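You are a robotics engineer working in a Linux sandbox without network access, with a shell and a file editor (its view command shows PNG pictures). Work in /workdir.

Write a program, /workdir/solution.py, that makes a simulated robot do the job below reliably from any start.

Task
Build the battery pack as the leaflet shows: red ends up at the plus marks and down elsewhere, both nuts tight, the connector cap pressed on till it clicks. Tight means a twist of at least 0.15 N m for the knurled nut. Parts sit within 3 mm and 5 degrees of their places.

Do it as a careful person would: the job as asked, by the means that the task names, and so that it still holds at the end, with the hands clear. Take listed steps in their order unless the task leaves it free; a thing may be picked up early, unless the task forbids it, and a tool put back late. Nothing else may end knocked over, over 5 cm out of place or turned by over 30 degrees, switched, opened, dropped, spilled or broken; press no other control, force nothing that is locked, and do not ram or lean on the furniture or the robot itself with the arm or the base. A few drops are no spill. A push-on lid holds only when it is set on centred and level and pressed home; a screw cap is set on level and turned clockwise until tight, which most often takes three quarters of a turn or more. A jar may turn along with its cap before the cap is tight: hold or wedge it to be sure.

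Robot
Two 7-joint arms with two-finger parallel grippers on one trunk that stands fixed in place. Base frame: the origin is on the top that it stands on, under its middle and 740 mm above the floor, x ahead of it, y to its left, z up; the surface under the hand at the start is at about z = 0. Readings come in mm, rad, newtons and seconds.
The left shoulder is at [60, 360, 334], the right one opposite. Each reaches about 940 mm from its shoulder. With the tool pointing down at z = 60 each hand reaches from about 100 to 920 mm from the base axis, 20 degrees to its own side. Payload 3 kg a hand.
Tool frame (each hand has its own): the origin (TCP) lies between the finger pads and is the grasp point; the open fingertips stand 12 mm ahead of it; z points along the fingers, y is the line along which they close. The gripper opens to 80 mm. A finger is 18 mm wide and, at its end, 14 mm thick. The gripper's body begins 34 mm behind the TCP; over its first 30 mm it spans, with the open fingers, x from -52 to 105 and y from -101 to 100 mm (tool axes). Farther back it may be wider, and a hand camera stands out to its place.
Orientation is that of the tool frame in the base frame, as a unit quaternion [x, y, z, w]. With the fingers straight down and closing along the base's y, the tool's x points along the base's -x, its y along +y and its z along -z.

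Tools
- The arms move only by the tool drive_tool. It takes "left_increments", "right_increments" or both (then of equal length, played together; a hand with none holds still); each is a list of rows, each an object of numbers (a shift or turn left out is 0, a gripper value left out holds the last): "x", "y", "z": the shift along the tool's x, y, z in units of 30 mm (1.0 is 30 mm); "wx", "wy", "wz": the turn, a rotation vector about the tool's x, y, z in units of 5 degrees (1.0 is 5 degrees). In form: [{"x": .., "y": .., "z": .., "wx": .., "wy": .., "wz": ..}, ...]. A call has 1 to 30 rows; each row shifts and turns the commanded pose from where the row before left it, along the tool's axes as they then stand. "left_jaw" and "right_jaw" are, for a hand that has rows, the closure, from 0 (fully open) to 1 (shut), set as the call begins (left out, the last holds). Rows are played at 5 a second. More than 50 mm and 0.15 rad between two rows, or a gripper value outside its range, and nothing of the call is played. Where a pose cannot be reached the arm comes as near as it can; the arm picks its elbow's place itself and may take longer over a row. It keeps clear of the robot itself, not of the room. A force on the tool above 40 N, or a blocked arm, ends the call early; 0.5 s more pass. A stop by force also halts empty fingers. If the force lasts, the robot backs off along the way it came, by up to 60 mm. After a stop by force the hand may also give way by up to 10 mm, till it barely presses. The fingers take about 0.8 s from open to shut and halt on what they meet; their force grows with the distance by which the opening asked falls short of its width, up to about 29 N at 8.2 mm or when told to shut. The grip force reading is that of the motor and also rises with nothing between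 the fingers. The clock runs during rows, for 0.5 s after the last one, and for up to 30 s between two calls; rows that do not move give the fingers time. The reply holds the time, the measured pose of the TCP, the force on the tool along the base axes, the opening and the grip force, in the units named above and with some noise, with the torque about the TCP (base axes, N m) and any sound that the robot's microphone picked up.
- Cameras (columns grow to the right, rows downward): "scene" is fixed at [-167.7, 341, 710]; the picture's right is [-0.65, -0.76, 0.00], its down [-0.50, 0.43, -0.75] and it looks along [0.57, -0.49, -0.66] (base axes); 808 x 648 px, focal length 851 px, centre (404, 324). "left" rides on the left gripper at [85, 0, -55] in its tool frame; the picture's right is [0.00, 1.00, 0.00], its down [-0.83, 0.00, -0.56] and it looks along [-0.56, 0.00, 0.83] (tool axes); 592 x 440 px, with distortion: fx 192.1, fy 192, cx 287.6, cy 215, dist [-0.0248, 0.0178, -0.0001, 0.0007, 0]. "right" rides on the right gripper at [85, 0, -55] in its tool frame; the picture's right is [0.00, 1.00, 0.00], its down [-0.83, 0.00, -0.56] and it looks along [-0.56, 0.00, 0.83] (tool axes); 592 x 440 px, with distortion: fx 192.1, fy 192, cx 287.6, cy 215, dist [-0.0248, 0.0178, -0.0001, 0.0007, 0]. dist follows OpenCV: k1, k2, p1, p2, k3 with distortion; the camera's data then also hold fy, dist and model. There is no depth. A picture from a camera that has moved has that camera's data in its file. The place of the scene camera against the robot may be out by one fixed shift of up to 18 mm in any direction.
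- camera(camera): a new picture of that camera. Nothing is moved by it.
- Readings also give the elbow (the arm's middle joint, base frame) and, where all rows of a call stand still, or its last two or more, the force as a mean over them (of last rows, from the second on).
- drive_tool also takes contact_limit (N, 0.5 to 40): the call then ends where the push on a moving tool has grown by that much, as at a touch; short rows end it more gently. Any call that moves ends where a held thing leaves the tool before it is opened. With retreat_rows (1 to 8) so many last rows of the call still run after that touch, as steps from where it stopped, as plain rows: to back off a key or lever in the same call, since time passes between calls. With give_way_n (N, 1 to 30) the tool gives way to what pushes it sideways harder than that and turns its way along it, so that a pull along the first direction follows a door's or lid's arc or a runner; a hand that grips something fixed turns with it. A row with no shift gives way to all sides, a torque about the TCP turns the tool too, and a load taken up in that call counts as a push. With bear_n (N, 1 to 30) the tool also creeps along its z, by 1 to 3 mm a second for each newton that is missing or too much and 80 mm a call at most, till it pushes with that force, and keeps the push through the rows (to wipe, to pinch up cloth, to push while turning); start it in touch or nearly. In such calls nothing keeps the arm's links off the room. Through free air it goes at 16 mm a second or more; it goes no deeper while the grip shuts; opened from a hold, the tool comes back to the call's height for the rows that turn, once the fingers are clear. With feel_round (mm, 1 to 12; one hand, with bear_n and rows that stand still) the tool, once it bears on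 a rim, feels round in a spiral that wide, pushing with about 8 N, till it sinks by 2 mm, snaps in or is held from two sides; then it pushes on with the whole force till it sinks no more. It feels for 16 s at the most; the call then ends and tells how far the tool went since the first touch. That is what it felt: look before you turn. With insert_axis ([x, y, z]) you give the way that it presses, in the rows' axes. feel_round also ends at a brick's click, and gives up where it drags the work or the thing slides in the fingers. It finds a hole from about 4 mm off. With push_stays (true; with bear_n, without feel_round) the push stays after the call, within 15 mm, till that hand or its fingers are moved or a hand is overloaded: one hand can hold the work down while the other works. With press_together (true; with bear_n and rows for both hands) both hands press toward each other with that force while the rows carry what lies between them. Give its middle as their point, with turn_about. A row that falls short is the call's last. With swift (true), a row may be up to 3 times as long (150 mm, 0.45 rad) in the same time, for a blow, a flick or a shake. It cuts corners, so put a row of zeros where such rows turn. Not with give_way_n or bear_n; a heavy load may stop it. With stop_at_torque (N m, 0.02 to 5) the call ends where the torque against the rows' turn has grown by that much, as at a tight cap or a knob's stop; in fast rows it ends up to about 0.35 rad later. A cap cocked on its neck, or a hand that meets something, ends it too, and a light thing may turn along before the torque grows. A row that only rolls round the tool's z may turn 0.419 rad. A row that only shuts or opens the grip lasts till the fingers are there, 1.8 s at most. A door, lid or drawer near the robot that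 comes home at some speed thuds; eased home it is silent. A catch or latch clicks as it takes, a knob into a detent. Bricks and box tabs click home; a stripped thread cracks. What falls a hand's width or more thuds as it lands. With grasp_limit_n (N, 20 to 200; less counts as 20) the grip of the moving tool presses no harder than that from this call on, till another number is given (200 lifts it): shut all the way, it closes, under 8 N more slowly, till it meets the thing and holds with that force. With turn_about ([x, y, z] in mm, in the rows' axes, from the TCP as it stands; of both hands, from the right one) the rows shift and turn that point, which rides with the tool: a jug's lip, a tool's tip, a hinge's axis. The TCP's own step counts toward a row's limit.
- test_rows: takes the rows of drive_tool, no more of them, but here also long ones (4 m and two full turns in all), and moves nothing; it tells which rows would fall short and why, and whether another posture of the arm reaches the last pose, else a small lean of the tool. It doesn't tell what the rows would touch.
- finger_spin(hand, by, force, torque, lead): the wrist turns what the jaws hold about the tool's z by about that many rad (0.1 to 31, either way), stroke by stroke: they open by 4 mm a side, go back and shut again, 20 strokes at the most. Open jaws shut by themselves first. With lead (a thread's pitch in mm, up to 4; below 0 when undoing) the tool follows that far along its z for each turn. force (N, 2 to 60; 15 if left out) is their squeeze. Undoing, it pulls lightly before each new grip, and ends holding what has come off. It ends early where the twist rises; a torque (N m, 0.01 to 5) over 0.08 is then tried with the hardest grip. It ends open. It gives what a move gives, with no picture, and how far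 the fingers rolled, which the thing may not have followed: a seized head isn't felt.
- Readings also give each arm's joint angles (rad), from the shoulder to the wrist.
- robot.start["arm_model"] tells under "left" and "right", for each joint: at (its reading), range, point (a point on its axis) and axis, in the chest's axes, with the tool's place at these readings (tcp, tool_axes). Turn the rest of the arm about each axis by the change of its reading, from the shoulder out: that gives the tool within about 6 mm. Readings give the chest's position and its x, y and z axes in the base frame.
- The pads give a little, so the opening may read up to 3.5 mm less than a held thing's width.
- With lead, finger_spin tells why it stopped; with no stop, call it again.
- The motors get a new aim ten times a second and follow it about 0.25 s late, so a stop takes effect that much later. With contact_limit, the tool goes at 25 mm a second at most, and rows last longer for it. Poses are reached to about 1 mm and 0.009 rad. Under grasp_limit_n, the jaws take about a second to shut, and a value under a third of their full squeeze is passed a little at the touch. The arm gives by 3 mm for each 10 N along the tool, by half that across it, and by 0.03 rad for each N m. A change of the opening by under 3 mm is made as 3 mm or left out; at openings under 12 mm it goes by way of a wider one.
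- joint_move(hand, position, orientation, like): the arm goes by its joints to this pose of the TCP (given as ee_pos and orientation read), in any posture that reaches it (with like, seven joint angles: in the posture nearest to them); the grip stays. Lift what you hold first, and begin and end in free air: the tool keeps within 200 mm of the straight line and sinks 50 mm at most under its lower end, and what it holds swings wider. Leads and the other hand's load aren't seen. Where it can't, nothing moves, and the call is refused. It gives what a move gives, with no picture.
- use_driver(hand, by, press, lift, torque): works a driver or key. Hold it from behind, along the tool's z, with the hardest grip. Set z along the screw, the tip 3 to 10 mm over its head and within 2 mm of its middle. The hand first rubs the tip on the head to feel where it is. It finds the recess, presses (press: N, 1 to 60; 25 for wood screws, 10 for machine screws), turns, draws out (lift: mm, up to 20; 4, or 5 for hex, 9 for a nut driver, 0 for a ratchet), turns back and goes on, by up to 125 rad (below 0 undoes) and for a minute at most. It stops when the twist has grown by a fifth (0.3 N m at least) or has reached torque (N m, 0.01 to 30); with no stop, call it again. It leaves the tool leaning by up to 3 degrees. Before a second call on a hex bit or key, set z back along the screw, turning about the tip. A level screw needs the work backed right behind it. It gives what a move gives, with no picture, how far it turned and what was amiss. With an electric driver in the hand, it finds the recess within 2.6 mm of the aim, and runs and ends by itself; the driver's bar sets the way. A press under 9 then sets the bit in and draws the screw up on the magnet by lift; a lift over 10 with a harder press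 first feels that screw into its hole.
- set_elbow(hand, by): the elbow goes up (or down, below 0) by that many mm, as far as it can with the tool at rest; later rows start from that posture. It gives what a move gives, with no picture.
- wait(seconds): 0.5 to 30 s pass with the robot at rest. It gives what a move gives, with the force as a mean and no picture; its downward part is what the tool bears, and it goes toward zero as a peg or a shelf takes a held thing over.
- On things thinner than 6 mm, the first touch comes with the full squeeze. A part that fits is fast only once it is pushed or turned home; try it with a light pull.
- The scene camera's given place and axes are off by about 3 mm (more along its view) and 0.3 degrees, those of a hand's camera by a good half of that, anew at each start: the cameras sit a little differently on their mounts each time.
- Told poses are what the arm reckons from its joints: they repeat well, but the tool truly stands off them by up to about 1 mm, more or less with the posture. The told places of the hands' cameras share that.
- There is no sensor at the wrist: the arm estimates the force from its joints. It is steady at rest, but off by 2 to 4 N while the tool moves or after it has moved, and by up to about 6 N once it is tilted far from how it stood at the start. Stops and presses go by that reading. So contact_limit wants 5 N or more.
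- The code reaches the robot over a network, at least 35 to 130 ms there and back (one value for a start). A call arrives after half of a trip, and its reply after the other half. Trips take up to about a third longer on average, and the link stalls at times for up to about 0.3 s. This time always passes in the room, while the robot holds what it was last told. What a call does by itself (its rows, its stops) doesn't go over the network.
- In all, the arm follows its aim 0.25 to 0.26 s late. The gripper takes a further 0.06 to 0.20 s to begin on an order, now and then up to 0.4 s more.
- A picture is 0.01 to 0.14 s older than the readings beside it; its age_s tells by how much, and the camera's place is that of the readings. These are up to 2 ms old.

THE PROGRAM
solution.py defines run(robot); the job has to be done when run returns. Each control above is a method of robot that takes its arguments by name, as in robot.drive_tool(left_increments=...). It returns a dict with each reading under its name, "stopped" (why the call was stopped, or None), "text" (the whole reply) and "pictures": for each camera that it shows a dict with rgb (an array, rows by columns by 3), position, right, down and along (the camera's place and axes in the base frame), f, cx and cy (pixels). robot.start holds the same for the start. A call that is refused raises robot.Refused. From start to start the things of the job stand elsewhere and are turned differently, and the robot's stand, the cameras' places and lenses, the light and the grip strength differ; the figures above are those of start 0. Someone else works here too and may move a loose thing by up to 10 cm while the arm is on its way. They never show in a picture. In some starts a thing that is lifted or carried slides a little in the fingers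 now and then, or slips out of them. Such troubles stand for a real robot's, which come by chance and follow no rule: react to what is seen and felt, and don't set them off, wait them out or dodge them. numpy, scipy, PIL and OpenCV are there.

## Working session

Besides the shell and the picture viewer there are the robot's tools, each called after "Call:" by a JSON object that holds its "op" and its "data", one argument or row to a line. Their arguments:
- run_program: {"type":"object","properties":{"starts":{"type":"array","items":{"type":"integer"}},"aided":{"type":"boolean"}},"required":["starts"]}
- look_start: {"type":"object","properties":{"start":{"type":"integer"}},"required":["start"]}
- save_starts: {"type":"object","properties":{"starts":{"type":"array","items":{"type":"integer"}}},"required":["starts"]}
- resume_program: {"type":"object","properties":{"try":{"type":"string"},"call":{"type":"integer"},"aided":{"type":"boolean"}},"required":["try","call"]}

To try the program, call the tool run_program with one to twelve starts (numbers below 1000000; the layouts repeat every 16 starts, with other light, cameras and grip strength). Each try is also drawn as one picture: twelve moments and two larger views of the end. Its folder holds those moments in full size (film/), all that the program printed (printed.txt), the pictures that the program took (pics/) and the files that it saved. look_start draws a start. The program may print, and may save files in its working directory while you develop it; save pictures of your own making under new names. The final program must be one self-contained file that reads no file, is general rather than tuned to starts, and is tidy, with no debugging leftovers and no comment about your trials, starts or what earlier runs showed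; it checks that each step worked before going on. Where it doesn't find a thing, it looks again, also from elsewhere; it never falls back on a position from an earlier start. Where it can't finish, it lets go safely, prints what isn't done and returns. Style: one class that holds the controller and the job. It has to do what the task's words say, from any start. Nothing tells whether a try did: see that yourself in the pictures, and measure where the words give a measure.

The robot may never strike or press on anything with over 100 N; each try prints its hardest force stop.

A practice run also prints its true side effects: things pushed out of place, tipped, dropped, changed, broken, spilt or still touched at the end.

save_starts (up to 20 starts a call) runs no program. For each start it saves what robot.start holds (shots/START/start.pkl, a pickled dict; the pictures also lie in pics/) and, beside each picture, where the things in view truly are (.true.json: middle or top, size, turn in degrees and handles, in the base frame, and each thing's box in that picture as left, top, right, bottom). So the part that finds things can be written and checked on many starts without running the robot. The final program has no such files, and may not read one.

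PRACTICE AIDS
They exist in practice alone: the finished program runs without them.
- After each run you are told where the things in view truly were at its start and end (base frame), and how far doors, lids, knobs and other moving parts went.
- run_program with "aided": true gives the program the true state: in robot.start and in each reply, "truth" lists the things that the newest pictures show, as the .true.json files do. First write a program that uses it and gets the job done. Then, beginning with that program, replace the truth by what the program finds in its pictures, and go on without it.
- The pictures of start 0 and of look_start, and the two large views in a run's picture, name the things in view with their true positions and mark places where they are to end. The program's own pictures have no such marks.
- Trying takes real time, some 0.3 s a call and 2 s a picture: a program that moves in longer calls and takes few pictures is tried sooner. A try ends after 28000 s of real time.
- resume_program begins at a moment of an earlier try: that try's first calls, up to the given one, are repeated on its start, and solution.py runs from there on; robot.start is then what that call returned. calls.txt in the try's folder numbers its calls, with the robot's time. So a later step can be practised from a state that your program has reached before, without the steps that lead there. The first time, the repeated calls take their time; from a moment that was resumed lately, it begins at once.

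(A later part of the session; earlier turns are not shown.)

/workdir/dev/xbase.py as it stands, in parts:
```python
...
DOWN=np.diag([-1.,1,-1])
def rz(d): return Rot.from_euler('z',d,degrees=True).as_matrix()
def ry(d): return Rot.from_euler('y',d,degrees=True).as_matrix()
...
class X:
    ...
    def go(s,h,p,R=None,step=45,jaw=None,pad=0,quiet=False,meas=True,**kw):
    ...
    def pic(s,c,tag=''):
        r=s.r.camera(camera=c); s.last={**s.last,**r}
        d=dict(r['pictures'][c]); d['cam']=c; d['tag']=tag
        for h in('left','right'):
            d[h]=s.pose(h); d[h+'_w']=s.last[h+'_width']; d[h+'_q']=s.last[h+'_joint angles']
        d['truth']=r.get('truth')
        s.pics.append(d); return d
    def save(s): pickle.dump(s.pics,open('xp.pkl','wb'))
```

Call:
{"op": "run_program", "data": {
  "starts": [0],
  "aided": true
}}

```text
start 0: the program ran to its end; ended at 71 s after 57 calls; force stops 0; side effects: none; picture: runs/002_start0/film.png
truly, at the start (base frame, mm): lithium cell middle [362.0, 178.0, 47.0], turned -90.0 degrees; lithium cell middle [200.0, 8.0, 33.0], turned 132.0 degrees; lithium cell middle [514.0, 140.0, 9.0], turned -92.0 degrees; lithium cell middle [424.0, 132.0, 47.0], turned 120.0 degrees; lithium cell middle [362.0, 86.0, 47.0], turned -170.0 degrees; lithium cell middle [424.0, 86.0, 47.0], turned -100.0 degrees; lithium cell middle [447.0, -18.0, 47.0], turned -131.0 degrees; lithium cell middle [313.0, 72.0, 47.0], turned -133.0 degrees; rod sleeve middle [367.0, 230.0, 15.0], turned 177.0 degrees; contact bridge middle [248.0, -74.0, 22.0], turned 54.0 degrees; rod sleeve middle [274.0, -211.0, 29.0], turned 154.0 degrees; contact bridge middle [197.0, -370.0, 8.0], turned -136.0 degrees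; cell collar middle [414.0, -304.0, 24.0], turned 93.0 degrees; pack cover middle [344.0, -272.0, 25.0], turned -90.0 degrees; knurled nut middle [195.0, 86.0, 10.0], turned 90.0 degrees; knurled nut middle [255.0, -5.0, 21.0], turned -90.0 degrees
truly, at the end (base frame, mm): lithium cell middle [362.0, 178.0, 47.0], turned -90.0 degrees; lithium cell middle [-9.0, -224.0, 9.0], turned -136.0 degrees; lithium cell middle [514.0, 140.0, 9.0], turned -92.0 degrees; lithium cell middle [424.0, 132.0, 47.0], turned 120.0 degrees; lithium cell middle [362.0, 86.0, 47.0], turned -170.0 degrees; lithium cell middle [424.0, 86.0, 47.0], turned -100.0 degrees; lithium cell middle [447.0, -18.0, 47.0], turned -131.0 degrees; lithium cell middle [313.0, 72.0, 47.0], turned -133.0 degrees; rod sleeve middle [367.0, 230.0, 15.0], turned 177.0 degrees; contact bridge middle [248.0, -74.0, 22.0], turned 54.0 degrees; rod sleeve middle [274.0, -211.0, 29.0], turned 154.0 degrees; contact bridge middle [197.0, -370.0, 8.0], turned -136.0 degrees; cell collar middle [414.0, -304.0, 24.0], turned 93.0 degrees; pack cover middle [344.0, -272.0, 25.0], turned -90.0 degrees; knurled nut middle [195.0, 86.0, 10.0], turned 90.0 degrees; knurled nut middle [255.0, -5.0, 21.0], turned -90.0 degrees
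-0.8, 0.6, 0.8] w 79.9 t 21.9 None []
go left [380.  60. 200.] err [-0.5  0.3  0.3] [-0.11  0.46  0.11] F [-0.5, -0.7, 0.1] w 79.9 t 23.7 None []
go left [300.  86. 150.] err [-0.1  0.6 -0.2] [ 0.   -0.46  0.23] F [-0.4, 0.3, 1.1] w 79.9 t 24.9 None []
go left [200.9  75.7  62.5] err [ 0.5  0.2 -0.1] [ 0.06  0.1  -0.  ] F [0.6, 0.4, 1.1] w 79.9 t 27.6 None []
go left [260.9 -15.3  73.5] err [-0.6 -0.3 -0.3] [ 0.06  0.1  -0.  ] F [-0.9, 0.6, 1.2] w 79.9 t 29.3 None []
go left [253.9 -84.3  74.5] err [-0.2  0.1  0.1] [ 0.06  0.1  -0.  ] F [-1.1, -0.4, 0.8] w 79.9 t 30.8 None []
go left [300.   0. 200.] err [0.  1.3 0.6] [-0.23 -0.23  0.11] F [-0.1, -0.5, 0.7] w 79.9 t 33.2 None []
go left [380. 350. 250.] err [ 2.4 -1.7  0.1] [ 0.    0.   -0.46] F [-0.5, -0.9, 0.8] w 79.9 t 35.7 None []
go right [ 380. -300.  250.] err [ 0.1 -1.6  0.5] [-0.23  0.   -0.11] F [-0.5, -1.2, -0.3] w 79.9 t 37.1 None []
go right [ 411.4 -280.   134.3] err [-0.3  0.9 -0.1] [0.03 0.02 0.11] F [-1.0, -1.8, 0.4] w 79.9 t 39.0 None []
go right [ 420.2 -304.    85.8] err [0.2 0.7 0.9] [ 0.11 -0.11  0.11] F [-0.3, -1.3, 1.3] w 79.9 t 40.9 None []
go right [ 414.  -297.8   85.8] err [-0.2 -0.4 -0.7] [0.   0.16 0.  ] F [-1.2, -0.9, -0.9] w 79.9 t 44.4 None []
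go right [ 448.5 -304.    57.7] err [ 0.3  0.4 -0.3] [ 0.31 -0.18 -0.19] F [-1.3, -2.4, 0.0] w 79.9 t 48.0 None []
go right [ 355.9 -272.    77.5] err [-0.6 -0.2  0.7] [-0.23  0.    0.23] F [-0.6, -0.8, -0.5] w 79.9 t 49.9 None []
go right [ 344.  -260.1   77.5] err [ 0.  -0.2 -1.5] [ 0.    0.   -0.08] F [-1.1, 0.1, -0.5] w 79.9 t 53.4 None []
go right [ 282.8 -195.8   73.2] err [0.2 0.  0.3] [-0.24 -0.27 -0.25] F [0.3, -1.2, -0.1] w 79.9 t 58.0 None []
go right [ 300. -200.  160.] err [-0.3  0.   0. ] [0.3  0.17 0.26] F [-0.8, -1.2, -1.2] w 79.9 t 59.3 None []
go right [ 340.  -123.8  100.8] err [0.8 0.  0. ] [-0.16  0.    0.  ] F [-1.4, -0.5, -0.5] w 79.9 t 61.1 None []
go right [ 345.4 -126.9  100.8] err [-0.1 -0.1 -0.4] [-0.11 -0.03  0.02] F [-2.0, -1.6, -0.7] w 79.9 t 63.9 None []
go right [ 300. -200.  160.] err [-0.1  0.  -0.3] [0.71 0.15 0.  ] F [0.0, -0.3, -0.9] w 79.9 t 65.4 None []
go right [ 202.2 -177.4   50.1] err [ 47.6 -10.6  51.5] [-0.16  0.04 -0.25] F [-0.1, -0.6, 0.6] w 79.9 t 67.0 None []
go right [ 210.8 -162.4   34.6] err [ 7.8 -5.3 14.3] [ 5.38 -2.99  0.24] F [-0.4, -1.9, 0.4] w 79.9 t 68.5 None []
go right [ 300. -300.  200.] err [-14.5  21.7 -25.3] [-2.06  3.56  9.98] F [-0.5, -0.4, 0.0] w 79.9 t 70.9 None []
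```

```bash
cd /workdir; ls runs/002_start0 runs/002_start0/pics | head -80; head -c 6000 runs/002_start0/printed.txt; head -20 runs/002_start0/calls.txt
```

```text
runs/002_start0:
calls.txt
film
film.png
pics
printed.txt
solution.py
xp.pkl

runs/002_start0/pics:
000_left.json
000_left.png
000_right.json
000_right.png
000_scene.json
000_scene.png
005_left.json
005_left.png
009_left.json
009_left.png
011_left.json
011_left.png
014_left.json
014_left.png
016_left.json
016_left.png
018_left.json
018_left.png
021_left.json
021_left.png
023_left.json
023_left.png
028_left.json
028_left.png
031_left.json
031_left.png
033_left.json
033_left.png
039_right.json
039_right.png
042_right.json
042_right.png
044_right.json
044_right.png
047_right.json
047_right.png
049_right.json
049_right.png
052_right.json
052_right.png
054_right.json
054_right.png
058_right.json
058_right.png
060_right.json
060_right.png
064_right.json
064_right.png
066_right.json
066_right.png
069_scene.json
069_scene.png
/workdir/runs/002_start0 ['.link', 'solution.py', 'printed.txt', 'pics'] ['Refused', 'start']
go right [ 400. -450.  300.] err [0.1 0.9 0.1] [ 0.11 -0.11  0.  ] F [-1.1, -1.8, -0.4] w 79.9 t 1.9 None []
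time: 1.9
left_ee_pos: [511.9, 167.6, 310.0]
left_orientation: [0.0, 1.0, 0.0, 0.0]
left_ft_force: [0.3, 0.2, -0.1]
left_ft_torque: [-0.07, 0.0, 0.04]
left_width: 79.9
left_grasp_force: 0.1
left_joint angles: [0.3, -0.143, 0.099, 2.293, 0.017, 0.99, 0.389]
left_elbow: [92.1, 341.1, 658.8]
right_ee_pos: [400.1, -449.1, 300.1]
right_orientation: [0.0, 1.0, 0.001, 0.001]
right_ft_force: [-1.1, -1.8, -0.4]
right_ft_torque: [0.24, -0.03, -0.28]
right_width: 79.9
right_grasp_force: 0.0
right_joint angles: [-0.082, -0.59, -0.171, 2.717, -0.11, 1.009, -0.168]
right_elbow: [-49.0, -364.8, 642.0]
right joints allow a turn about the tool's z of: [3.142, -4.363]
chest position: [-0.1, 0.2, 333.9]
chest axes: [[1.0, -0.0002, 0.0], [0.0002, 1.0, 0.0], [0.0, 0.0, 1.0]]
dict_keys(['stopped', 'text', 'time', 'left_ee_pos', 'left_orientation', 'left_ft_force', 'left_ft_torque', 'left_width', 'left_grasp_force', 'left_joint angles', 'left_elbow', 'right_ee_pos', 'right_orientation', 'right_ft_force', 'right_ft_torque', 'right_width', 'right_grasp_force', 'right_joint angles', 'right_elbow', "right joints allow a turn about the tool's z of", 'chest position', 'chest axes', 'truth', 'pictures'])
go left [380. 100. 300.] err [-1.3  0.3 -0.4] [ 0.   -0.23  0.  ] F [-0.4, 0.2, 0.3] w 79.9 t 3.4 None []
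go left [380. 100. 300.] err [ 1.2  0.5 -0.2] [0. 0. 0.] F [0.1, 0.1, 0.0] w 79.9 t 4.2 None []
go left [380. 100. 300.] err [-0.3 -0.1  0.6] [-0.11  0.    0.  ] F [-0.9, -0.5, 0.2] w 79.9 t 5.0 None []
taken dict_keys(['stopped', 'text', 'taken', 'truth', 'pictures'])
{'stopped': None, 'text': 'left hand would fall short: row 4 (row 4: joint 2, 7 at its end (1 is at the shoulder); short by 1.0 mm and 0.977 rad; another posture of the arm reaches the last pose)', 'left hand would fall short': 'row 4 (row 4: joint 2, 7 at its end (1 is at the shoulder); short by 1.0 mm and 0.977 rad; another posture of the arm reaches the last pose)', 'truth': [{'name': 'lithium cell', 'centre': [362.0, 178.0, 47.0], 'size': [18.0, 18.0, 65.0], 'yaw': -90.0, 'tilt': 180, 'foot_top_z': [14.0, 79.0]}, {'name': 'lithium cell', 'centre': [200.0, 8.0, 33.0], 'size': [18.0, 18.0, 65.0], 'yaw': 132.0, 'tilt': 0, 'foot_top_z': [0.0, 65.0]}, {'name': 'lithium cell', 'centre': [514.0, 140.0, 9.0], 'size': [18.0, 18.0, 65.0], 'yaw': -92.0, 'tilt': 90, 'foot_top_z': [-3.0, 22.0]}, {'name': 'lithium cell', 'centre': [424.0, 132.0, 47.0], 'size': [18.0, 18.0, 65.0], 'yaw': 120.0, 'tilt': 180, 'foot_top_z': [14.0, 79.0]}, {'name': 'lithium cell', 'centre': [362.0, 86.0, 47.0], 'size': [18.0, 18.0, 65.0], 'yaw': -170.0, 'tilt': 180, 'foot_top_z': [14.0, 79.0]}, {'name': 'lithium cell', 'centre': [424.0, 86.0, 47.0], 'size': [18.0, 18.0, 65.0], 'yaw': -100.0, 'tilt': 180, 'foot_top_z': [14.0, 79.0]}, {'name': 'lithium cell', 'centre': [447.0, -18.0, 47.0], 'size': [18.0, 18.0, 65.0], 'yaw': -131.0, 'tilt': 0, 'foot_top_z': [14.0, 79.0]}, {'name': 'lithium cell', 'centre': [313.0, 72.0, 47.0], 'size': [18.0, 18.0, 65.0], 'yaw': -133.0, 'tilt': 0, 'foot_top_z': [14.0, 79.0]}, {'name': 'rod sleeve', 'centre':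 [367.0, 230.0, 15.0], 'size': [13.0, 13.0, 29.0], 'yaw': 177.0, 'tilt': 0, 'foot_top_z': [0.0, 29.0]}, {'name': 'contact bridge', 'centre': [248.0, -74.0, 22.0], 'size': [42.0, 42.0, 15.0], 'yaw': 54.0, 'tilt': 0, 'foot_top_z': [14.0, 29.0]}, {'name': 'rod sleeve', 'centre': [274.0, -211.0, 29.0], 'size': [13.0, 13.0, 29.0], 'yaw': 154.0, 'tilt': 0, 'foot_top_z': [14.0, 43.0]}, {'name': 'contact bridge', 'centre': [197.0, -370.0, 8.0], 'size': [42.0, 42.0, 15.0], 'yaw': -136.0, 'tilt': 0, 'foot_top_z': [0.0, 15.0]}, {'name': 'cell collar', 'centre': [414.0, -304.0, 24.0], 'size': [140.0, 52.0, 20.0], 'yaw': 93.0, 'tilt': 0, 'foot_top_z': [14.0, 34.0]}, {'name': 'pack cover', 'centre': [344.0, -272.0, 25.0], 'size': [140.0, 52.0, 6.0], 'yaw': -90.0, 'tilt': 0, 'foot_top_z': [22.0, 28.0]}, {'name': 'knurled nut', 'centre': [195.0, 86.0, 10.0], 'size': [20.0, 20.0, 14.0], 'yaw': 90.0, 'tilt': 90, 'foot_top_z': [-3.0, 22.0]}, {'name': 'knurled nut', 'centre': [255.0, -5.0, 21.0], 'size': [20.0, 20.0, 14.0], 'yaw': -90.0, 'tilt': 0, 'foot_top_z': [14.0, 28.0]}], 'pictures': {}}
go left [361.8  80.  253. ] err [ 0.2 -0.7  0.7] [ 0.08  0.27 -0.14] F [-1.5, -0.4, -0.7] w 79.9 t 7.0 None []
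go left [361.8 -60.  253. ] err [ 0.2 -0.2 -0.5] [ 0.17 -0.09  0.19] F [-0.5, 0.0, -1.2] w 79.9 t 9.0 None []
go left [372.1 -60.  139.4] err [-0.2 -0.1 -0.1] [-0.44  0.16  0.12] F [-0.7, 0.5, -1.3] w 79.9 t 10.7 None []
go left [329.4 -60.  125.6] err [ 0.1  0.4 -0.6] [ 0.   -0.11 -0.34] F [0.4, -0.2, 0.8] w 79.9 t 12.6 None []
go left [332.5 -52.5 125.6] err [0.3 0.2 0.2] [0.19 0.17 0.08] F [-1.3, -1.2, -0.6] w 79.9 t 15.0 None []
go left [340.  -49.4 125.6] err [ 0.  -0.1  0. ] [ 0.24 -0.08  0.32] F [-0.4, -1.2, -0.6] w 79.9 t 17.3 None []
go left [331.9 -66.8 125.6] err [-0.1 -0.1  0. ] [-0.07 -0.15 -0.27] F [-0.8, 0.6, 0.8] w 79.9 t 21.9 None []
go left [380.  60. 200.] err [-0.5  0.3  0.3] [-0.11  0.46  0.11] F [-0.5, -0.7, 0.1] w 79.9 t 23.7 None []
go left [300.  86. 150.] err [-0.1  0.6 -0.2] [ 0.   -0.46  0.23] F [-0.4, 0.3, 1.1] w 79.9 t 24.9 None []
go left [200.9  75.7  62.5] err [ 0.5  0.2 -0.1] [ 0.06  0.1  -0.  ] F [0.6, 0.4, 1.1] w 79.9 t 27.6 None []
go left [260.9 -15.3  73.5] err [-0.6 -0.3 -0.3] [ 0.06  0.1  -0.  ] F [-0.9, 0.6, 1.2] w 79.9 t 29.3 None []
go left [253.9 -84.3  74.5] err [-0.2  0.1  0.1] [ 0.06  0.1  -0.  ] F [-1.1, -0.4, 0.8] w 79.9 t 30.8 None []
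go left [300.   0. 200.] err [0.  1.3 0.6] [-0.23 -0.23  0.11] F [-0.1, -0.5, 0.7] w 79.9 t 33.2 None []
go left [380. 350. 250.] err [ 2.4 -1.7  0.1] [ 0.    0.   -0.46] F [-0.5, -0.9, 0.8] w 79.9 t 35.7 None []
go right [ 380. -300.  250.] err [ 0.1 -1.6  0.5] [-0.23  0.   -0.11] F [-0.1 1.9 s drive_tool
2 3.4 s drive_tool
3 4.2 s drive_tool
4 5.0 s drive_tool
5 5.1 s camera
6 5.2 s test_rows
7 7.0 s drive_tool
8 7.2 s camera
9 9.0 s drive_tool
10 9.1 s camera
11 10.7 s drive_tool
12 10.8 s camera
13 12.6 s drive_tool
14 12.8 s camera
15 15.0 s drive_tool
16 15.1 s camera
17 17.3 s drive_tool
18 17.4 s camera
19 21.9 s drive_tool
20 22.0 s camera
```

View /workdir/runs/002_start0/film.png

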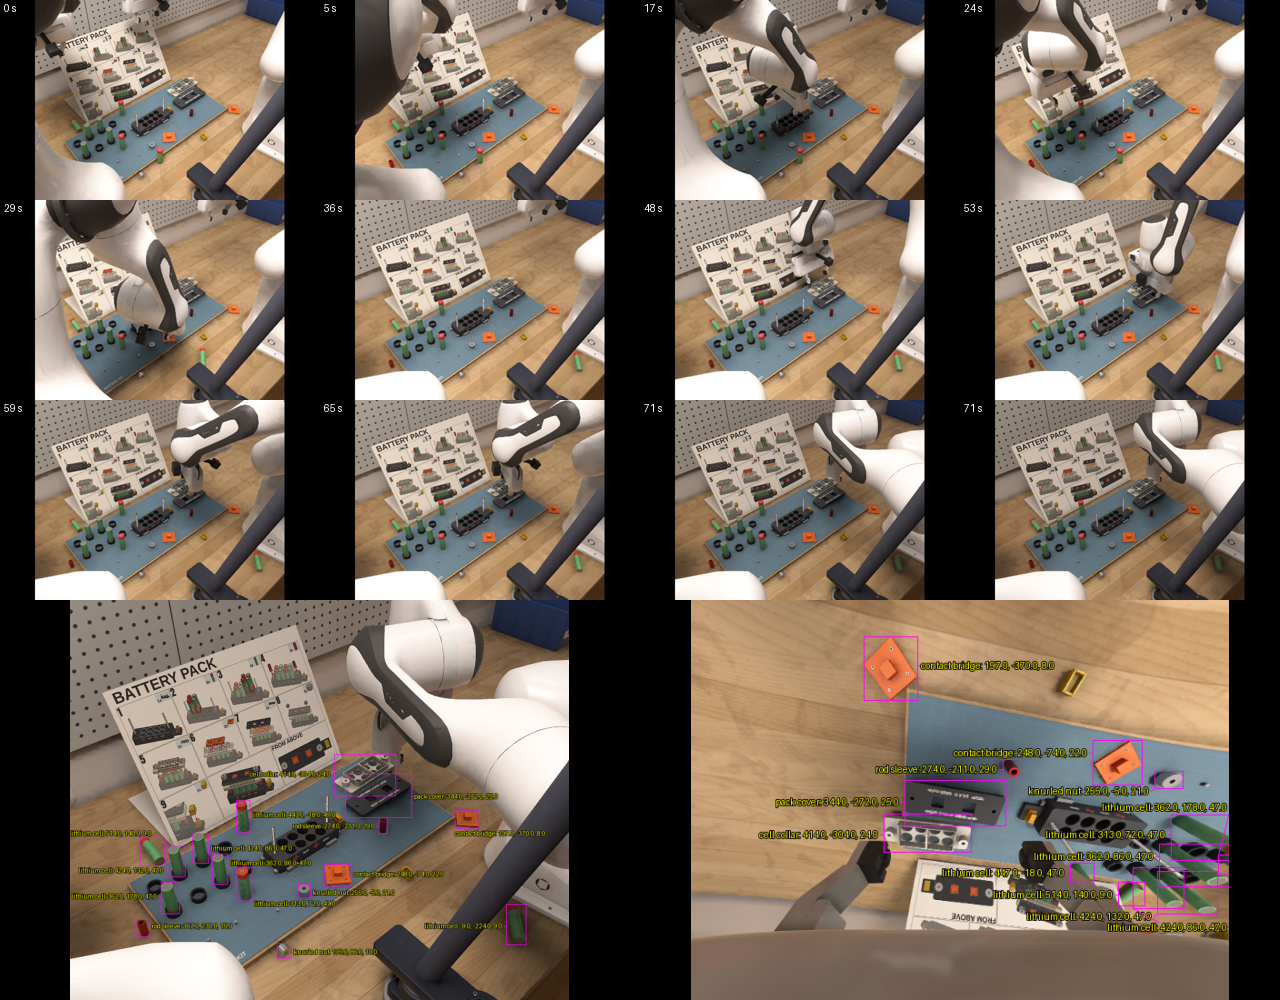

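```bash
cd /workdir; cat > dev/mont.py <<'EOF'
import sys,cv2,numpy as np
def mont(ims,cols,out,scale=1.0):
    ims=[cv2.resize(i,None,fx=scale,fy=scale,interpolation=cv2.INTER_CUBIC if scale>1 else cv2.INTER_AREA) if scale!=1 else i for i in ims]
    h=max(i.shape[0] for i in ims);w=max(i.shape[1] for i in ims)
    rows=(len(ims)+cols-1)//cols
    M=np.zeros((rows*h,cols*w,3),np.uint8)
    for k,i in enumerate(ims): M[k//cols*h:k//cols*h+i.shape[0],k%cols*w:k%cols*w+i.shape[1]]=i
    cv2.imwrite(out,M)
if __name__=='__main__':
    out,cols,scale=sys.argv[1],int(sys.argv[2]),float(sys.argv[3])
    ims=[]
    for f in sys.argv[4:]:
        if ':' in f:
            f,c=f.split(':');c=[int(v) for v in c.split(',')]; i=cv2.imread(f)[c[1]:c[3],c[0]:c[2]].copy()
        else:i=cv2.imread(f)
        cv2.putText(i,f.split('/')[-1][:-4],(2,10),0,.35,(0,255,255),1); ims.append(i)
    mont(ims,cols,out,scale)
EOF
P=runs/002_start0/pics; python3 dev/mont.py v/a.png 2 1.4 $P/009_left.png $P/011_left.png $P/014_left.png $P/016_left.png
C=:140,90,440,340; python3 dev/mont.py v/b.png 3 2 $P/021_left.png$C $P/028_left.png$C $P/031_left.png$C $P/033_left.png$C $P/042_right.png$C $P/044_right.png$C $P/049_right.png$C $P/052_right.png$C $P/058_right.png$C
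```

```text
(no output)
```

View /workdir/v/a.png

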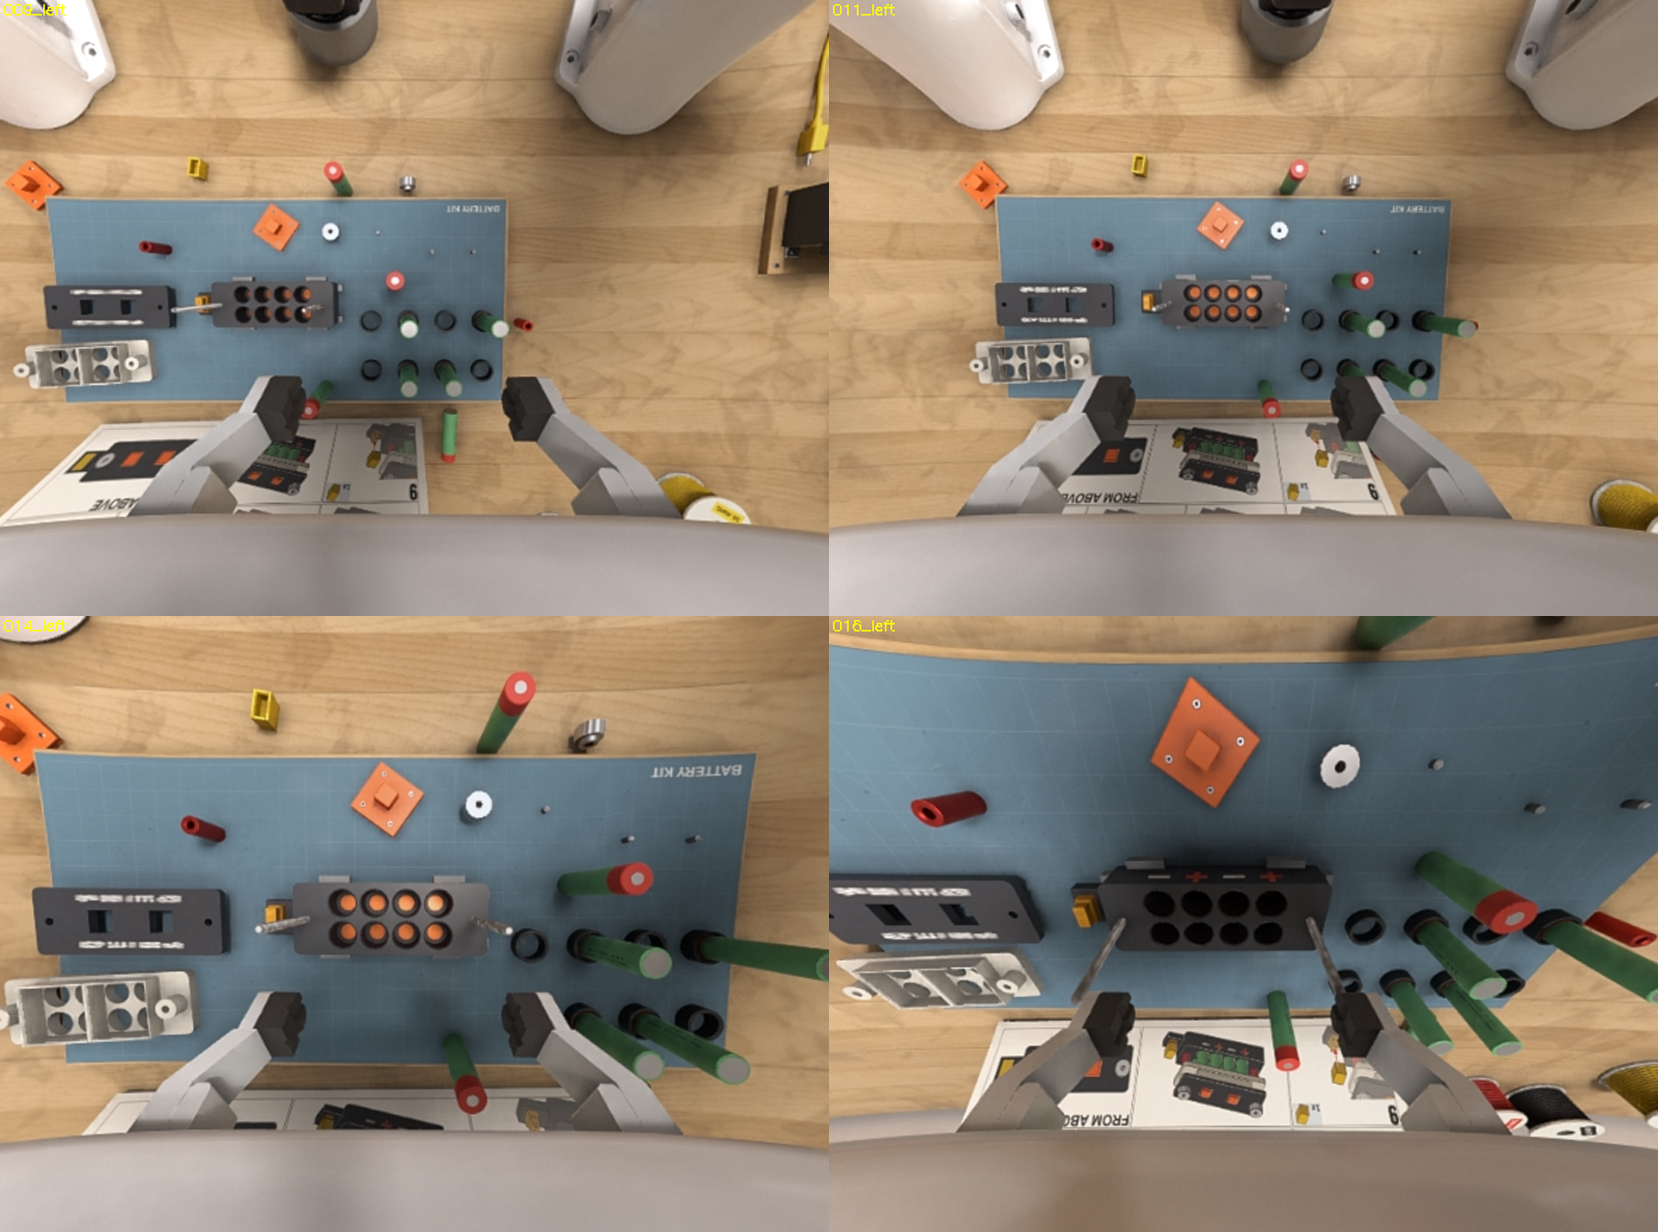

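View /workdir/v/b.png

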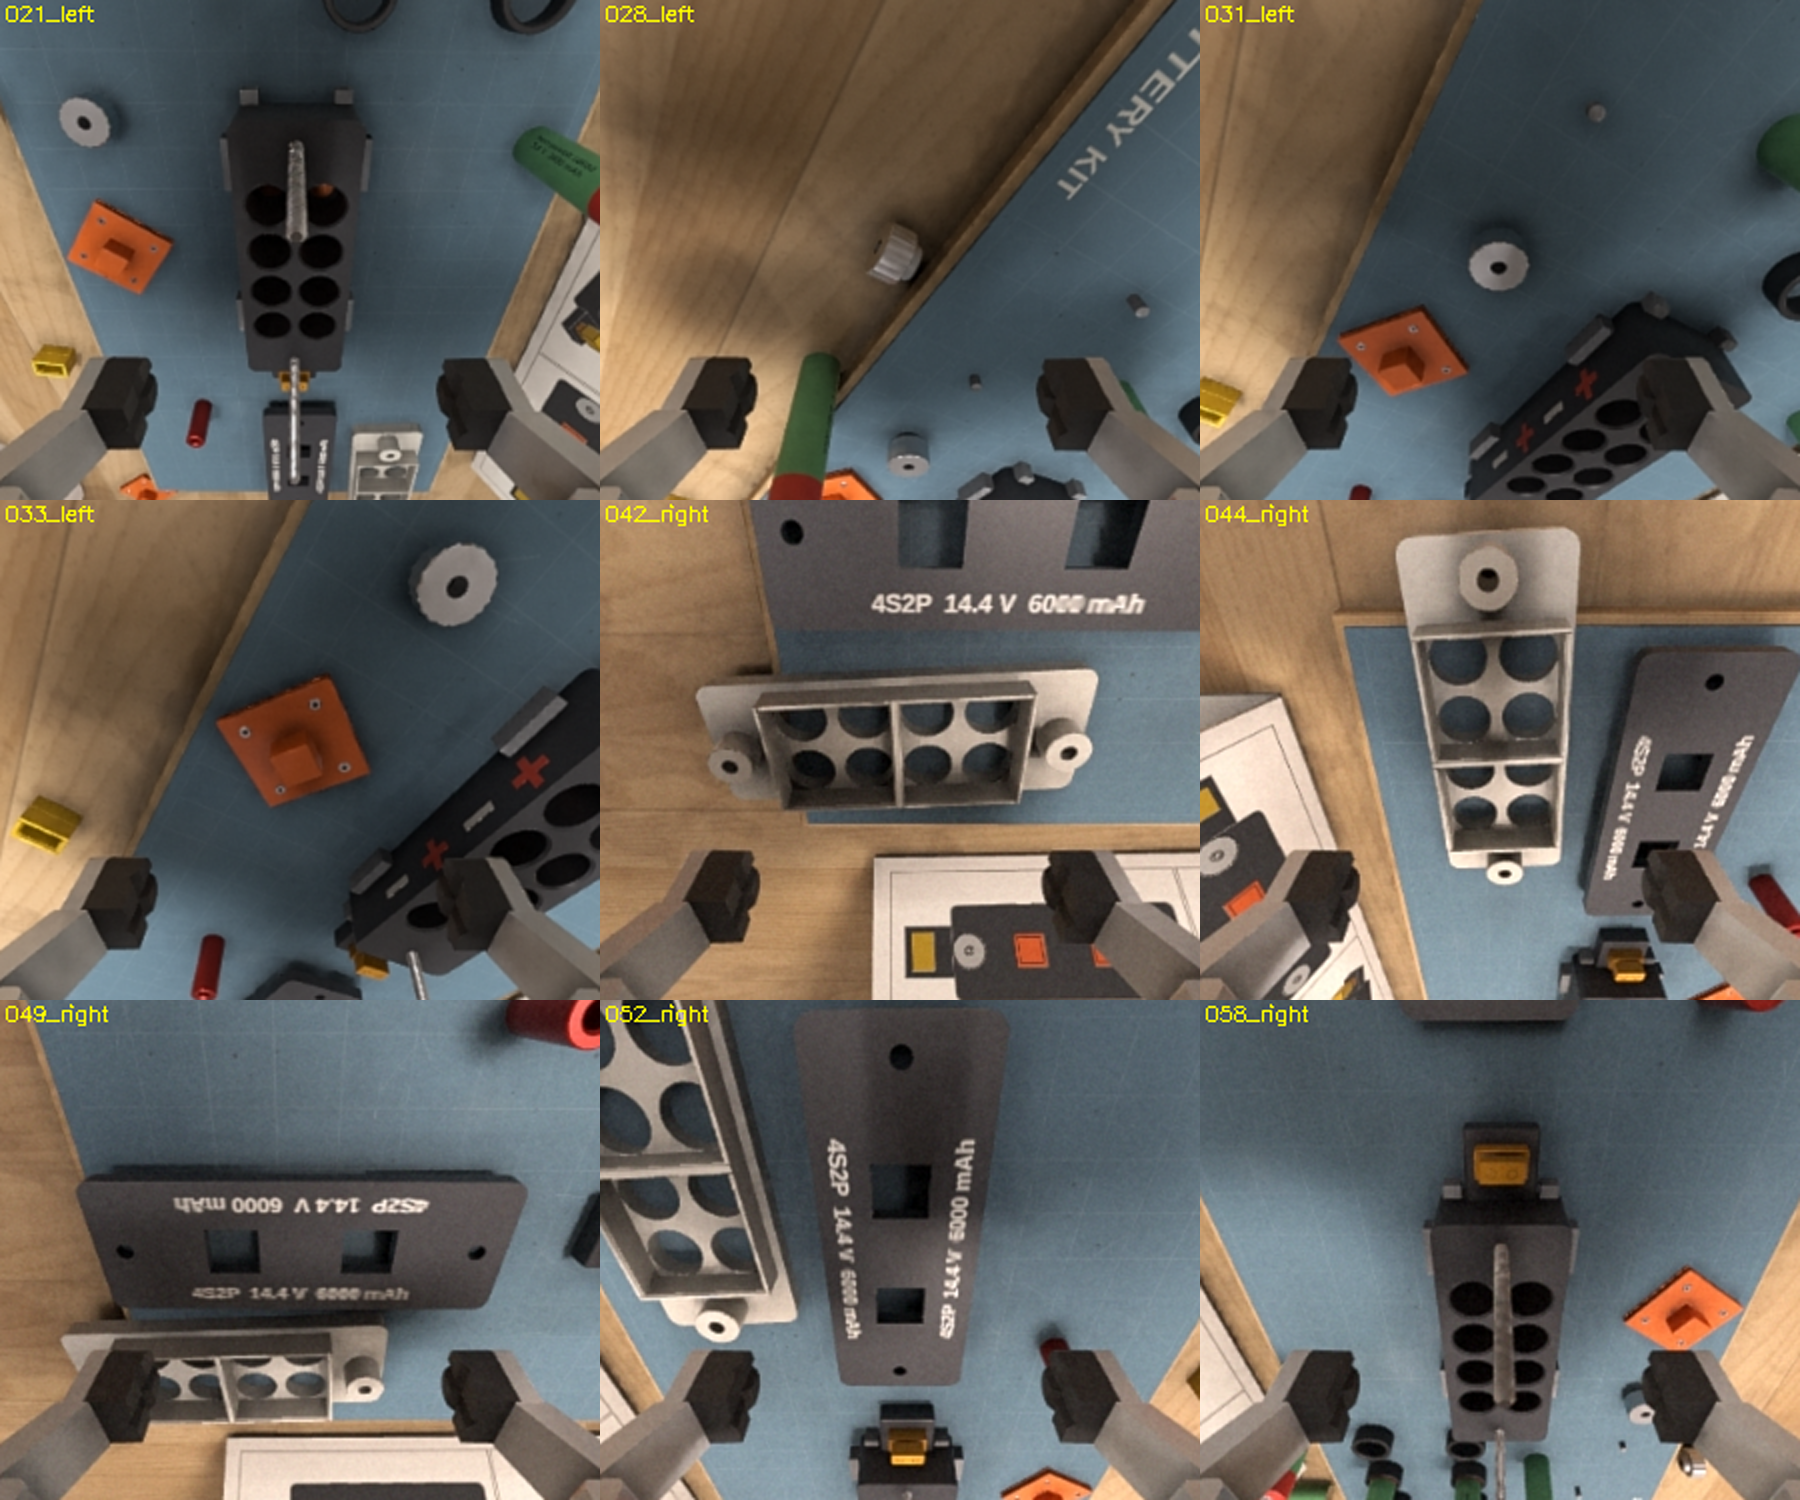

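```bash
cd /workdir; python3 -c "
import pickle,numpy as np
from scipy.spatial.transform import Rotation as Rot
np.set_printoptions(precision=3,suppress=True,linewidth=200)
for s in range(0,16,2):
    d=pickle.load(open(f'shots/{s}/start.pkl','rb'))
    for h in ('left','right'):
        p=d['pictures'][h];m=d['arm_model'][h]
        R=Rot.from_quat(d[h+'_orientation']).as_matrix()
        print(s,h,R.T@(p['position']-d[h+'_ee_pos']),R.T@p['along'],R.T@p['right'],p['f'],p['fy'],p['cx'],p['cy'],p['dist'],p['rgb'].shape)
"
cat dev/xbase.py > solution.py; cat >> solution.py <<'EOF'
def run(robot):
    sys.stdout=open('log.txt','w',buffering=1)
    x=X(robot)
    L,Rr='left','right'
    def st(tag,h=L):
        r=x.last; c=robot.camera(camera=h)['pictures'][h] if 0 else None
        print(tag,r[h+'_ee_pos'],r[h+'_orientation'],r[h+'_ft_force'],r[h+'_width'],r[h+'_grasp_force'],r['time'])
    x.go(L,[380,100,250],DOWN); st('moved')
    for i in range(3): x.last=robot.wait(seconds=.5); st('wait')
    for d in (0,0,.3,.3,.3,.3,-.3,-.3,-.3,-.3,1,1,-1,-1):
        x.last=robot.drive_tool(left_increments=[dict(y=d/30)]); st('y%+.1f'%d)
    for d in (.3,.3,.3,-.3,-.3,-.3):
        x.last=robot.drive_tool(left_increments=[dict(x=d/30,wz=d/5),{'x':0},{'x':0}]); st('x,wz%+.1f'%d)
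    for i in range(3): x.last=robot.wait(seconds=.5); st('wait')
    x.go(L,[400,300,150],rz(0)@DOWN,pad=2)
    for j in (0,.3,.5,.75,.85,1,0):
        x.last=robot.drive_tool(left_increments=[{'x':0}],left_jaw=j); st('jaw%.2f'%j); x.pic(L,'jaw')
    # the left hand seen by the right camera
    x.go(L,[400,100,200],rz(0)@DOWN,pad=2)
    def view(h,tgt,dist,yaw,tilt,tag=''):
        R=rz(yaw)@ry(tilt)@DOWN
        al=R@np.array([-.5625,0,.8268]); cam=np.array(tgt)-al*dist
        x.go(h,cam-R@np.array([85,0,-55]),R,pad=2); x.pic(h,tag)
    x.go(Rr,[400,-300,250],DOWN)
    view(Rr,[380,100,270],330,90,-50)
    x.go(L,[400,100,200],rz(90)@DOWN,pad=2); x.pic(Rr)
    x.go(L,[400,100,200],rz(0)@DOWN,pad=2)
    x.go(L,[400,100,200],rz(-90)@DOWN,pad=2); x.pic(Rr)
    x.pic('scene')
    x.save()
EOF
sed -i "s/r=s.r.camera(camera=c); s.last={\*\*s.last,\*\*r}/r=s.r.camera(camera=c)/" solution.py dev/xbase.py
```

```text
0 left [ 85.    0.2 -54.7] [-0.562 -0.001  0.827] [0.001 1.    0.001] 192.1 192.0 287.6 215.0 [-0.025  0.018 -0.     0.001  0.   ] (440, 592, 3)
0 right [ 84.5  -0.3 -54.4] [-0.563  0.     0.827] [0.001 1.    0.001] 192.1 192.0 287.6 215.0 [-0.025  0.018 -0.     0.001  0.   ] (440, 592, 3)
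2 left [ 85.2   -0.13 -54.5 ] [-0.564  0.     0.826] [0.001 1.    0.   ] 192.1 192.0 287.6 215.0 [-0.025  0.018 -0.     0.001  0.   ] (440, 592, 3)
2 right [ 86.009  -0.6   -54.528] [-0.563  0.001  0.826] [ 0.  1. -0.] 192.1 192.0 287.6 215.0 [-0.025  0.018 -0.     0.001  0.   ] (440, 592, 3)
4 left [ 85.09   0.   -54.87] [-0.562  0.     0.827] [ 0.  1. -0.] 192.1 192.0 287.6 215.0 [-0.025  0.018 -0.     0.001  0.   ] (440, 592, 3)
4 right [ 85.3  -0.1 -54.6] [-0.562  0.002  0.827] [ 0.002  1.    -0.001] 192.1 192.0 287.6 215.0 [-0.025  0.018 -0.     0.001  0.   ] (440, 592, 3)
6 left [ 85.    0.2 -54.7] [-0.563 -0.001  0.827] [0.001 1.    0.001] 192.1 192.0 287.6 215.0 [-0.025  0.018 -0.     0.001  0.   ] (440, 592, 3)
6 right [ 84.6     0.269 -54.5  ] [-0.562 -0.001  0.827] [-0.     1.     0.001] 192.1 192.0 287.6 215.0 [-0.025  0.018 -0.     0.001  0.   ] (440, 592, 3)
8 left [ 85.      0.509 -54.499] [-0.563  0.     0.827] [0.001 1.    0.   ] 192.1 192.0 287.6 215.0 [-0.025  0.018 -0.     0.001  0.   ] (440, 592, 3)
8 right [ 85.009   0.7   -54.53 ] [-0.564  0.001  0.826] [ 0.002  1.    -0.   ] 192.1 192.0 287.6 215.0 [-0.025  0.018 -0.     0.001  0.   ] (440, 592, 3)
10 left [ 85.11  -0.23 -54.63] [-0.563 -0.001  0.827] [-0.002  1.    -0.   ] 192.1 192.0 287.6 215.0 [-0.025  0.018 -0.     0.001  0.   ] (440, 592, 3)
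10 right [ 85.5  -0.4 -54.6] [-0.562 -0.001  0.827] [-0.001  1.     0.001] 192.1 192.0 287.6 215.0 [-0.025  0.018 -0.     0.001  0.   ] (440, 592, 3)
12 left [ 84.9   0.  -54.7] [-0.562  0.     0.827] [-0.001  1.    -0.001] 192.1 192.0 287.6 215.0 [-0.025  0.018 -0.     0.001  0.   ] (440, 592, 3)
12 right [ 84.9  -0.5 -54.7] [-0.561  0.     0.828] [-0.001  1.    -0.001] 192.1 192.0 287.6 215.0 [-0.025  0.018 -0.     0.001  0.   ] (440, 592, 3)
14 left [ 84.6   0.1 -54.6] [-0.564  0.001  0.826] [-0.     1.    -0.001] 192.1 192.0 287.6 215.0 [-0.025  0.018 -0.     0.001  0.   ] (440, 592, 3)
14 right [ 84.709   0.469 -54.731] [-0.564  0.001  0.826] [-0.001  1.    -0.002] 192.1 192.0 287.6 215.0 [-0.025  0.018 -0.     0.001  0.   ] (440, 592, 3)
```

Call:
{"op": "run_program", "data": {
  "starts": [7]
}}

```text
start 7: the program ran to its end; ended at 58 s after 52 calls; force stops 0; side effects: none; picture: runs/003_start7/film.png
truly, at the start (base frame, mm): lithium cell middle [362.0, 178.0, 47.0], turned -90.0 degrees; lithium cell middle [234.0, 109.0, 47.0], turned -77.0 degrees; lithium cell middle [502.0, -78.0, 24.0], turned -48.0 degrees; lithium cell middle [424.0, 132.0, 47.0], turned 120.0 degrees; lithium cell middle [362.0, 86.0, 47.0], turned -170.0 degrees; lithium cell middle [424.0, 86.0, 47.0], turned -100.0 degrees; lithium cell middle [492.0, -179.0, 33.0], turned 174.0 degrees; lithium cell middle [491.0, -140.0, 33.0], turned 17.0 degrees; rod sleeve middle [233.0, -127.0, 29.0], turned 126.0 degrees; contact bridge middle [277.0, -203.0, 22.0], turned -99.0 degrees; rod sleeve middle [226.0, -76.0, 29.0], turned 118.0 degrees; contact bridge middle [229.0, -302.0, 22.0], turned 57.0 degrees; cell collar middle [430.0, -268.0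, 24.0], turned -90.0 degrees; pack cover middle [344.0, -272.0, 25.0], turned -90.0 degrees; knurled nut middle [227.0, 70.0, 21.0], turned 90.0 degrees; knurled nut middle [192.0, -47.0, 7.0], turned 71.0 degrees
truly, at the end (base frame, mm): lithium cell middle [362.0, 178.0, 47.0], turned -90.0 degrees; lithium cell middle [234.0, 109.0, 47.0], turned -77.0 degrees; lithium cell middle [502.0, -78.0, 24.0], turned -48.0 degrees; lithium cell middle [424.0, 132.0, 47.0], turned 120.0 degrees; lithium cell middle [362.0, 86.0, 47.0], turned -170.0 degrees; lithium cell middle [424.0, 86.0, 47.0], turned -100.0 degrees; lithium cell middle [492.0, -179.0, 33.0], turned 174.0 degrees; lithium cell middle [491.0, -140.0, 33.0], turned 17.0 degrees; rod sleeve middle [233.0, -127.0, 29.0], turned 126.0 degrees; contact bridge middle [277.0, -203.0, 22.0], turned -99.0 degrees; rod sleeve middle [226.0, -76.0, 29.0], turned 118.0 degrees; contact bridge middle [229.0, -302.0, 22.0], turned 57.0 degrees; cell collar middle [430.0, -268.0, 24.0], turned -90.0 degrees; pack cover middle [344.0, -272.0, 25.0], turned -90.0 degrees; knurled nut middle [227.0, 70.0, 21.0], turned 90.0 degrees; knurled nut middle [192.0, -47.0, 7.0], turned 71.0 degrees
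```

```bash
cd /workdir; R=runs/003_start7; cut -c1-150 $R/log.txt; ls $R/pics | grep png | tr '\n' ' '; python3 -c "
import pickle,cv2,sys
sys.path.insert(0,'dev');from mont import mont
P=pickle.load(open('$R/xp.pkl','rb'))
I=[p['rgb'][:,:,::-1] for p in P]
mont([cv2.resize(I[k][240:400,180:400],None,fx=2.4,fy=2.4,interpolation=cv2.INTER_CUBIC) for k in (0,3,5)]+[cv2.resize(I[k][80:280,170:420],None,fx=2.1,fy=2.1,interpolation=cv2.INTER_CUBIC) for k in (7,8,9)],3,'v/a.png')
"
```

```text
go left [380. 100. 250.] err [-0.5 -0.2  0. ] [ 0.   -0.23  0.11] F [0.1, 2.5, 0.9] w 80.1 t 1.8 None []
moved [379.5, 99.8, 250.0] [-0.001, 1.0, 0.0, 0.002] [0.1, 2.5, 0.9] 80.1 0.0 1.8
wait [380.1, 99.9, 250.3] [0.0, 1.0, 0.0, 0.0] [0.4, 2.1, 0.8] 80.1 0.1 3.0
wait [380.1, 99.9, 250.3] [0.0, 1.0, 0.0, 0.0] [0.3, 2.0, 0.8] 80.1 0.0 4.1
wait [380.1, 99.9, 250.3] [0.0, 1.0, 0.0, 0.0] [0.3, 2.0, 0.9] 80.1 0.0 5.3
y+0.0 [380.1, 99.9, 250.3] [0.0, 1.0, 0.0, 0.0] [0.3, 2.1, 0.9] 80.1 0.0 6.1
y+0.0 [380.1, 99.9, 250.3] [0.0, 1.0, 0.0, 0.0] [0.3, 2.1, 0.9] 80.1 0.1 7.0
y+0.3 [380.0, 99.9, 250.3] [0.0, 1.0, 0.0, 0.0] [0.3, 2.0, 0.9] 80.1 0.1 7.8
y+0.3 [380.1, 99.8, 250.3] [0.0, 1.0, 0.0, 0.0] [0.4, 2.1, 0.9] 80.1 0.1 8.7
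y+0.3 [380.7, 100.8, 250.2] [0.0, 1.0, 0.0, 0.0] [0.6, 2.0, 1.2] 80.1 0.1 9.5
y+0.3 [380.6, 100.7, 250.3] [0.0, 1.0, 0.0, 0.0] [0.6, 2.0, 1.1] 80.1 0.0 10.3
y-0.3 [380.6, 100.7, 250.3] [0.0, 1.0, 0.0, 0.0] [0.6, 2.0, 1.1] 80.1 0.0 11.2
y-0.3 [380.0, 99.8, 250.2] [0.0, 1.0, 0.0, 0.0] [0.1, 2.3, 0.8] 80.1 0.0 12.0
y-0.3 [380.1, 99.8, 250.1] [0.0, 1.0, 0.0, 0.0] [0.1, 2.4, 0.8] 80.1 0.1 13.0
y-0.3 [380.1, 99.8, 250.1] [0.0, 1.0, 0.0, 0.0] [0.2, 2.4, 0.7] 80.1 0.1 13.8
y+1.0 [380.5, 100.7, 250.2] [0.0, 1.0, 0.0, 0.0] [-0.5, 2.3, 0.8] 80.1 0.1 14.7
y+1.0 [379.7, 101.1, 250.3] [0.0, 1.0, 0.0, 0.0] [-0.6, 2.2, 0.4] 80.1 0.2 15.5
y-1.0 [380.7, 100.5, 250.2] [0.0, 1.0, 0.0, 0.0] [-0.6, 2.6, 0.6] 80.1 0.0 16.3
y-1.0 [379.7, 99.7, 250.2] [0.0, 1.0, 0.0, 0.0] [-0.1, 2.1, 0.2] 80.1 0.0 17.2
x,wz+0.3 [379.7, 99.8, 250.2] [0.0, 1.0, 0.0, 0.0] [0.0, 1.9, 0.2] 80.1 0.0 18.4
x,wz+0.3 [379.7, 99.8, 250.2] [0.004, 1.0, 0.0, 0.0] [-0.2, 1.9, -0.4] 80.1 0.0 19.7
x,wz+0.3 [379.0, 99.7, 249.9] [0.009, 1.0, 0.0, 0.0] [0.5, 2.0, 0.2] 80.1 0.1 20.9
x,wz-0.3 [379.0, 99.7, 249.8] [0.004, 1.0, 0.0, 0.0] [0.5, 1.8, 0.4] 80.1 0.0 22.1
x,wz-0.3 [379.0, 99.7, 249.8] [0.004, 1.0, 0.0, 0.0] [0.5, 1.9, 0.4] 80.1 0.2 23.4
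x,wz-0.3 [380.2, 99.1, 249.9] [0.0, 1.0, 0.0, 0.0] [0.1, 1.6, 0.0] 80.1 0.0 24.6
wait [380.2, 99.1, 249.9] [0.0, 1.0, 0.0, 0.0] [0.1, 1.7, 0.0] 80.1 0.1 25.7
wait [380.2, 99.1, 249.9] [0.0, 1.0, 0.0, 0.0] [0.1, 1.7, 0.1] 80.1 0.1 26.8
wait [380.2, 99.1, 249.9] [0.0, 1.0, 0.0, 0.0] [0.1, 1.6, 0.0] 80.1 0.0 28.0
go left [400. 300. 150.] err [-0.3  0.7  0.1] [0. 0. 0.] F [-1.2, 0.5, 1.6] w 80.1 t 30.2 None []
jaw0.00 [399.7, 300.6, 150.2] [0.0, 1.0, 0.0, 0.0] [-1.3, 0.5, 1.6] 80.1 0.0 31.1
jaw0.30 [399.7, 300.6, 150.1] [0.0, 1.0, 0.0, 0.0] [-1.3, 0.4, 1.6] 56.1 0.2 32.5
jaw0.50 [399.7, 300.6, 150.2] [0.0, 1.0, 0.0, 0.0] [-1.3, 0.4, 1.6] 39.9 0.0 33.7
jaw0.75 [399.7, 300.6, 150.2] [0.0, 1.0, 0.0, 0.0] [-1.2, 0.4, 1.6] 20.1 0.0 34.9
jaw0.85 [399.7, 300.6, 150.2] [0.0, 1.0, 0.0, 0.0] [-1.2, 0.4, 1.6] 12.0 0.0 36.0
jaw1.00 [399.7, 300.6, 150.2] [0.0, 1.0, 0.0, 0.0] [-1.2, 0.5, 1.7] 0.0 32.4 37.2
jaw0.00 [399.7, 300.6, 150.2] [0.0, 1.0, 0.0, 0.0] [-1.3, 0.4, 1.6] 79.8 0.0 39.0
go left [400. 100. 200.] err [ 0.2 -0.2 -0.3] [0. 0. 0.] F [-1.8, 3.6, 1.0] w 79.8 t 41.2 None []
go right [ 400. -300.  250.] err [-0.6  0.3  0.5] [ 0.   -0.11  0.  ] F [0.9, 0.7, 0.1] w 80.1 t 43.0 None []
go right [ 380.  -131.6  332.9] err [-0.3  0.1 -0.2] [0.01 0.15 0.07] F [-1.3, -2.1, -1.4] w 80.1 t 46.6 None []
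go left [400. 100. 200.] err [ 0.5  0.3 -0.1] [-0.   -0.16 -0.16] F [-1.8, 0.8, 1.8] w 79.8 t 50.3 None []
go left [400. 100. 200.] err [0.4 0.  0. ] [-0.11  0.23  0.23] F [-0.6, -0.1, 1.2] w 79.8 t 53.9 None []
go left [400. 100. 200.] err [0.3 0.1 0.1] [-0.08  0.08 -0.08] F [-0.4, 0.9, 1.8] w 79.8 t 57.3 None []
000_left.png 000_right.png 000_scene.png 035_left.png 038_left.png 040_left.png 042_left.png 044_left.png 046_left.png 049_left.png 054_right.png 056_right.png 060_right.png 061_scene.png 
```

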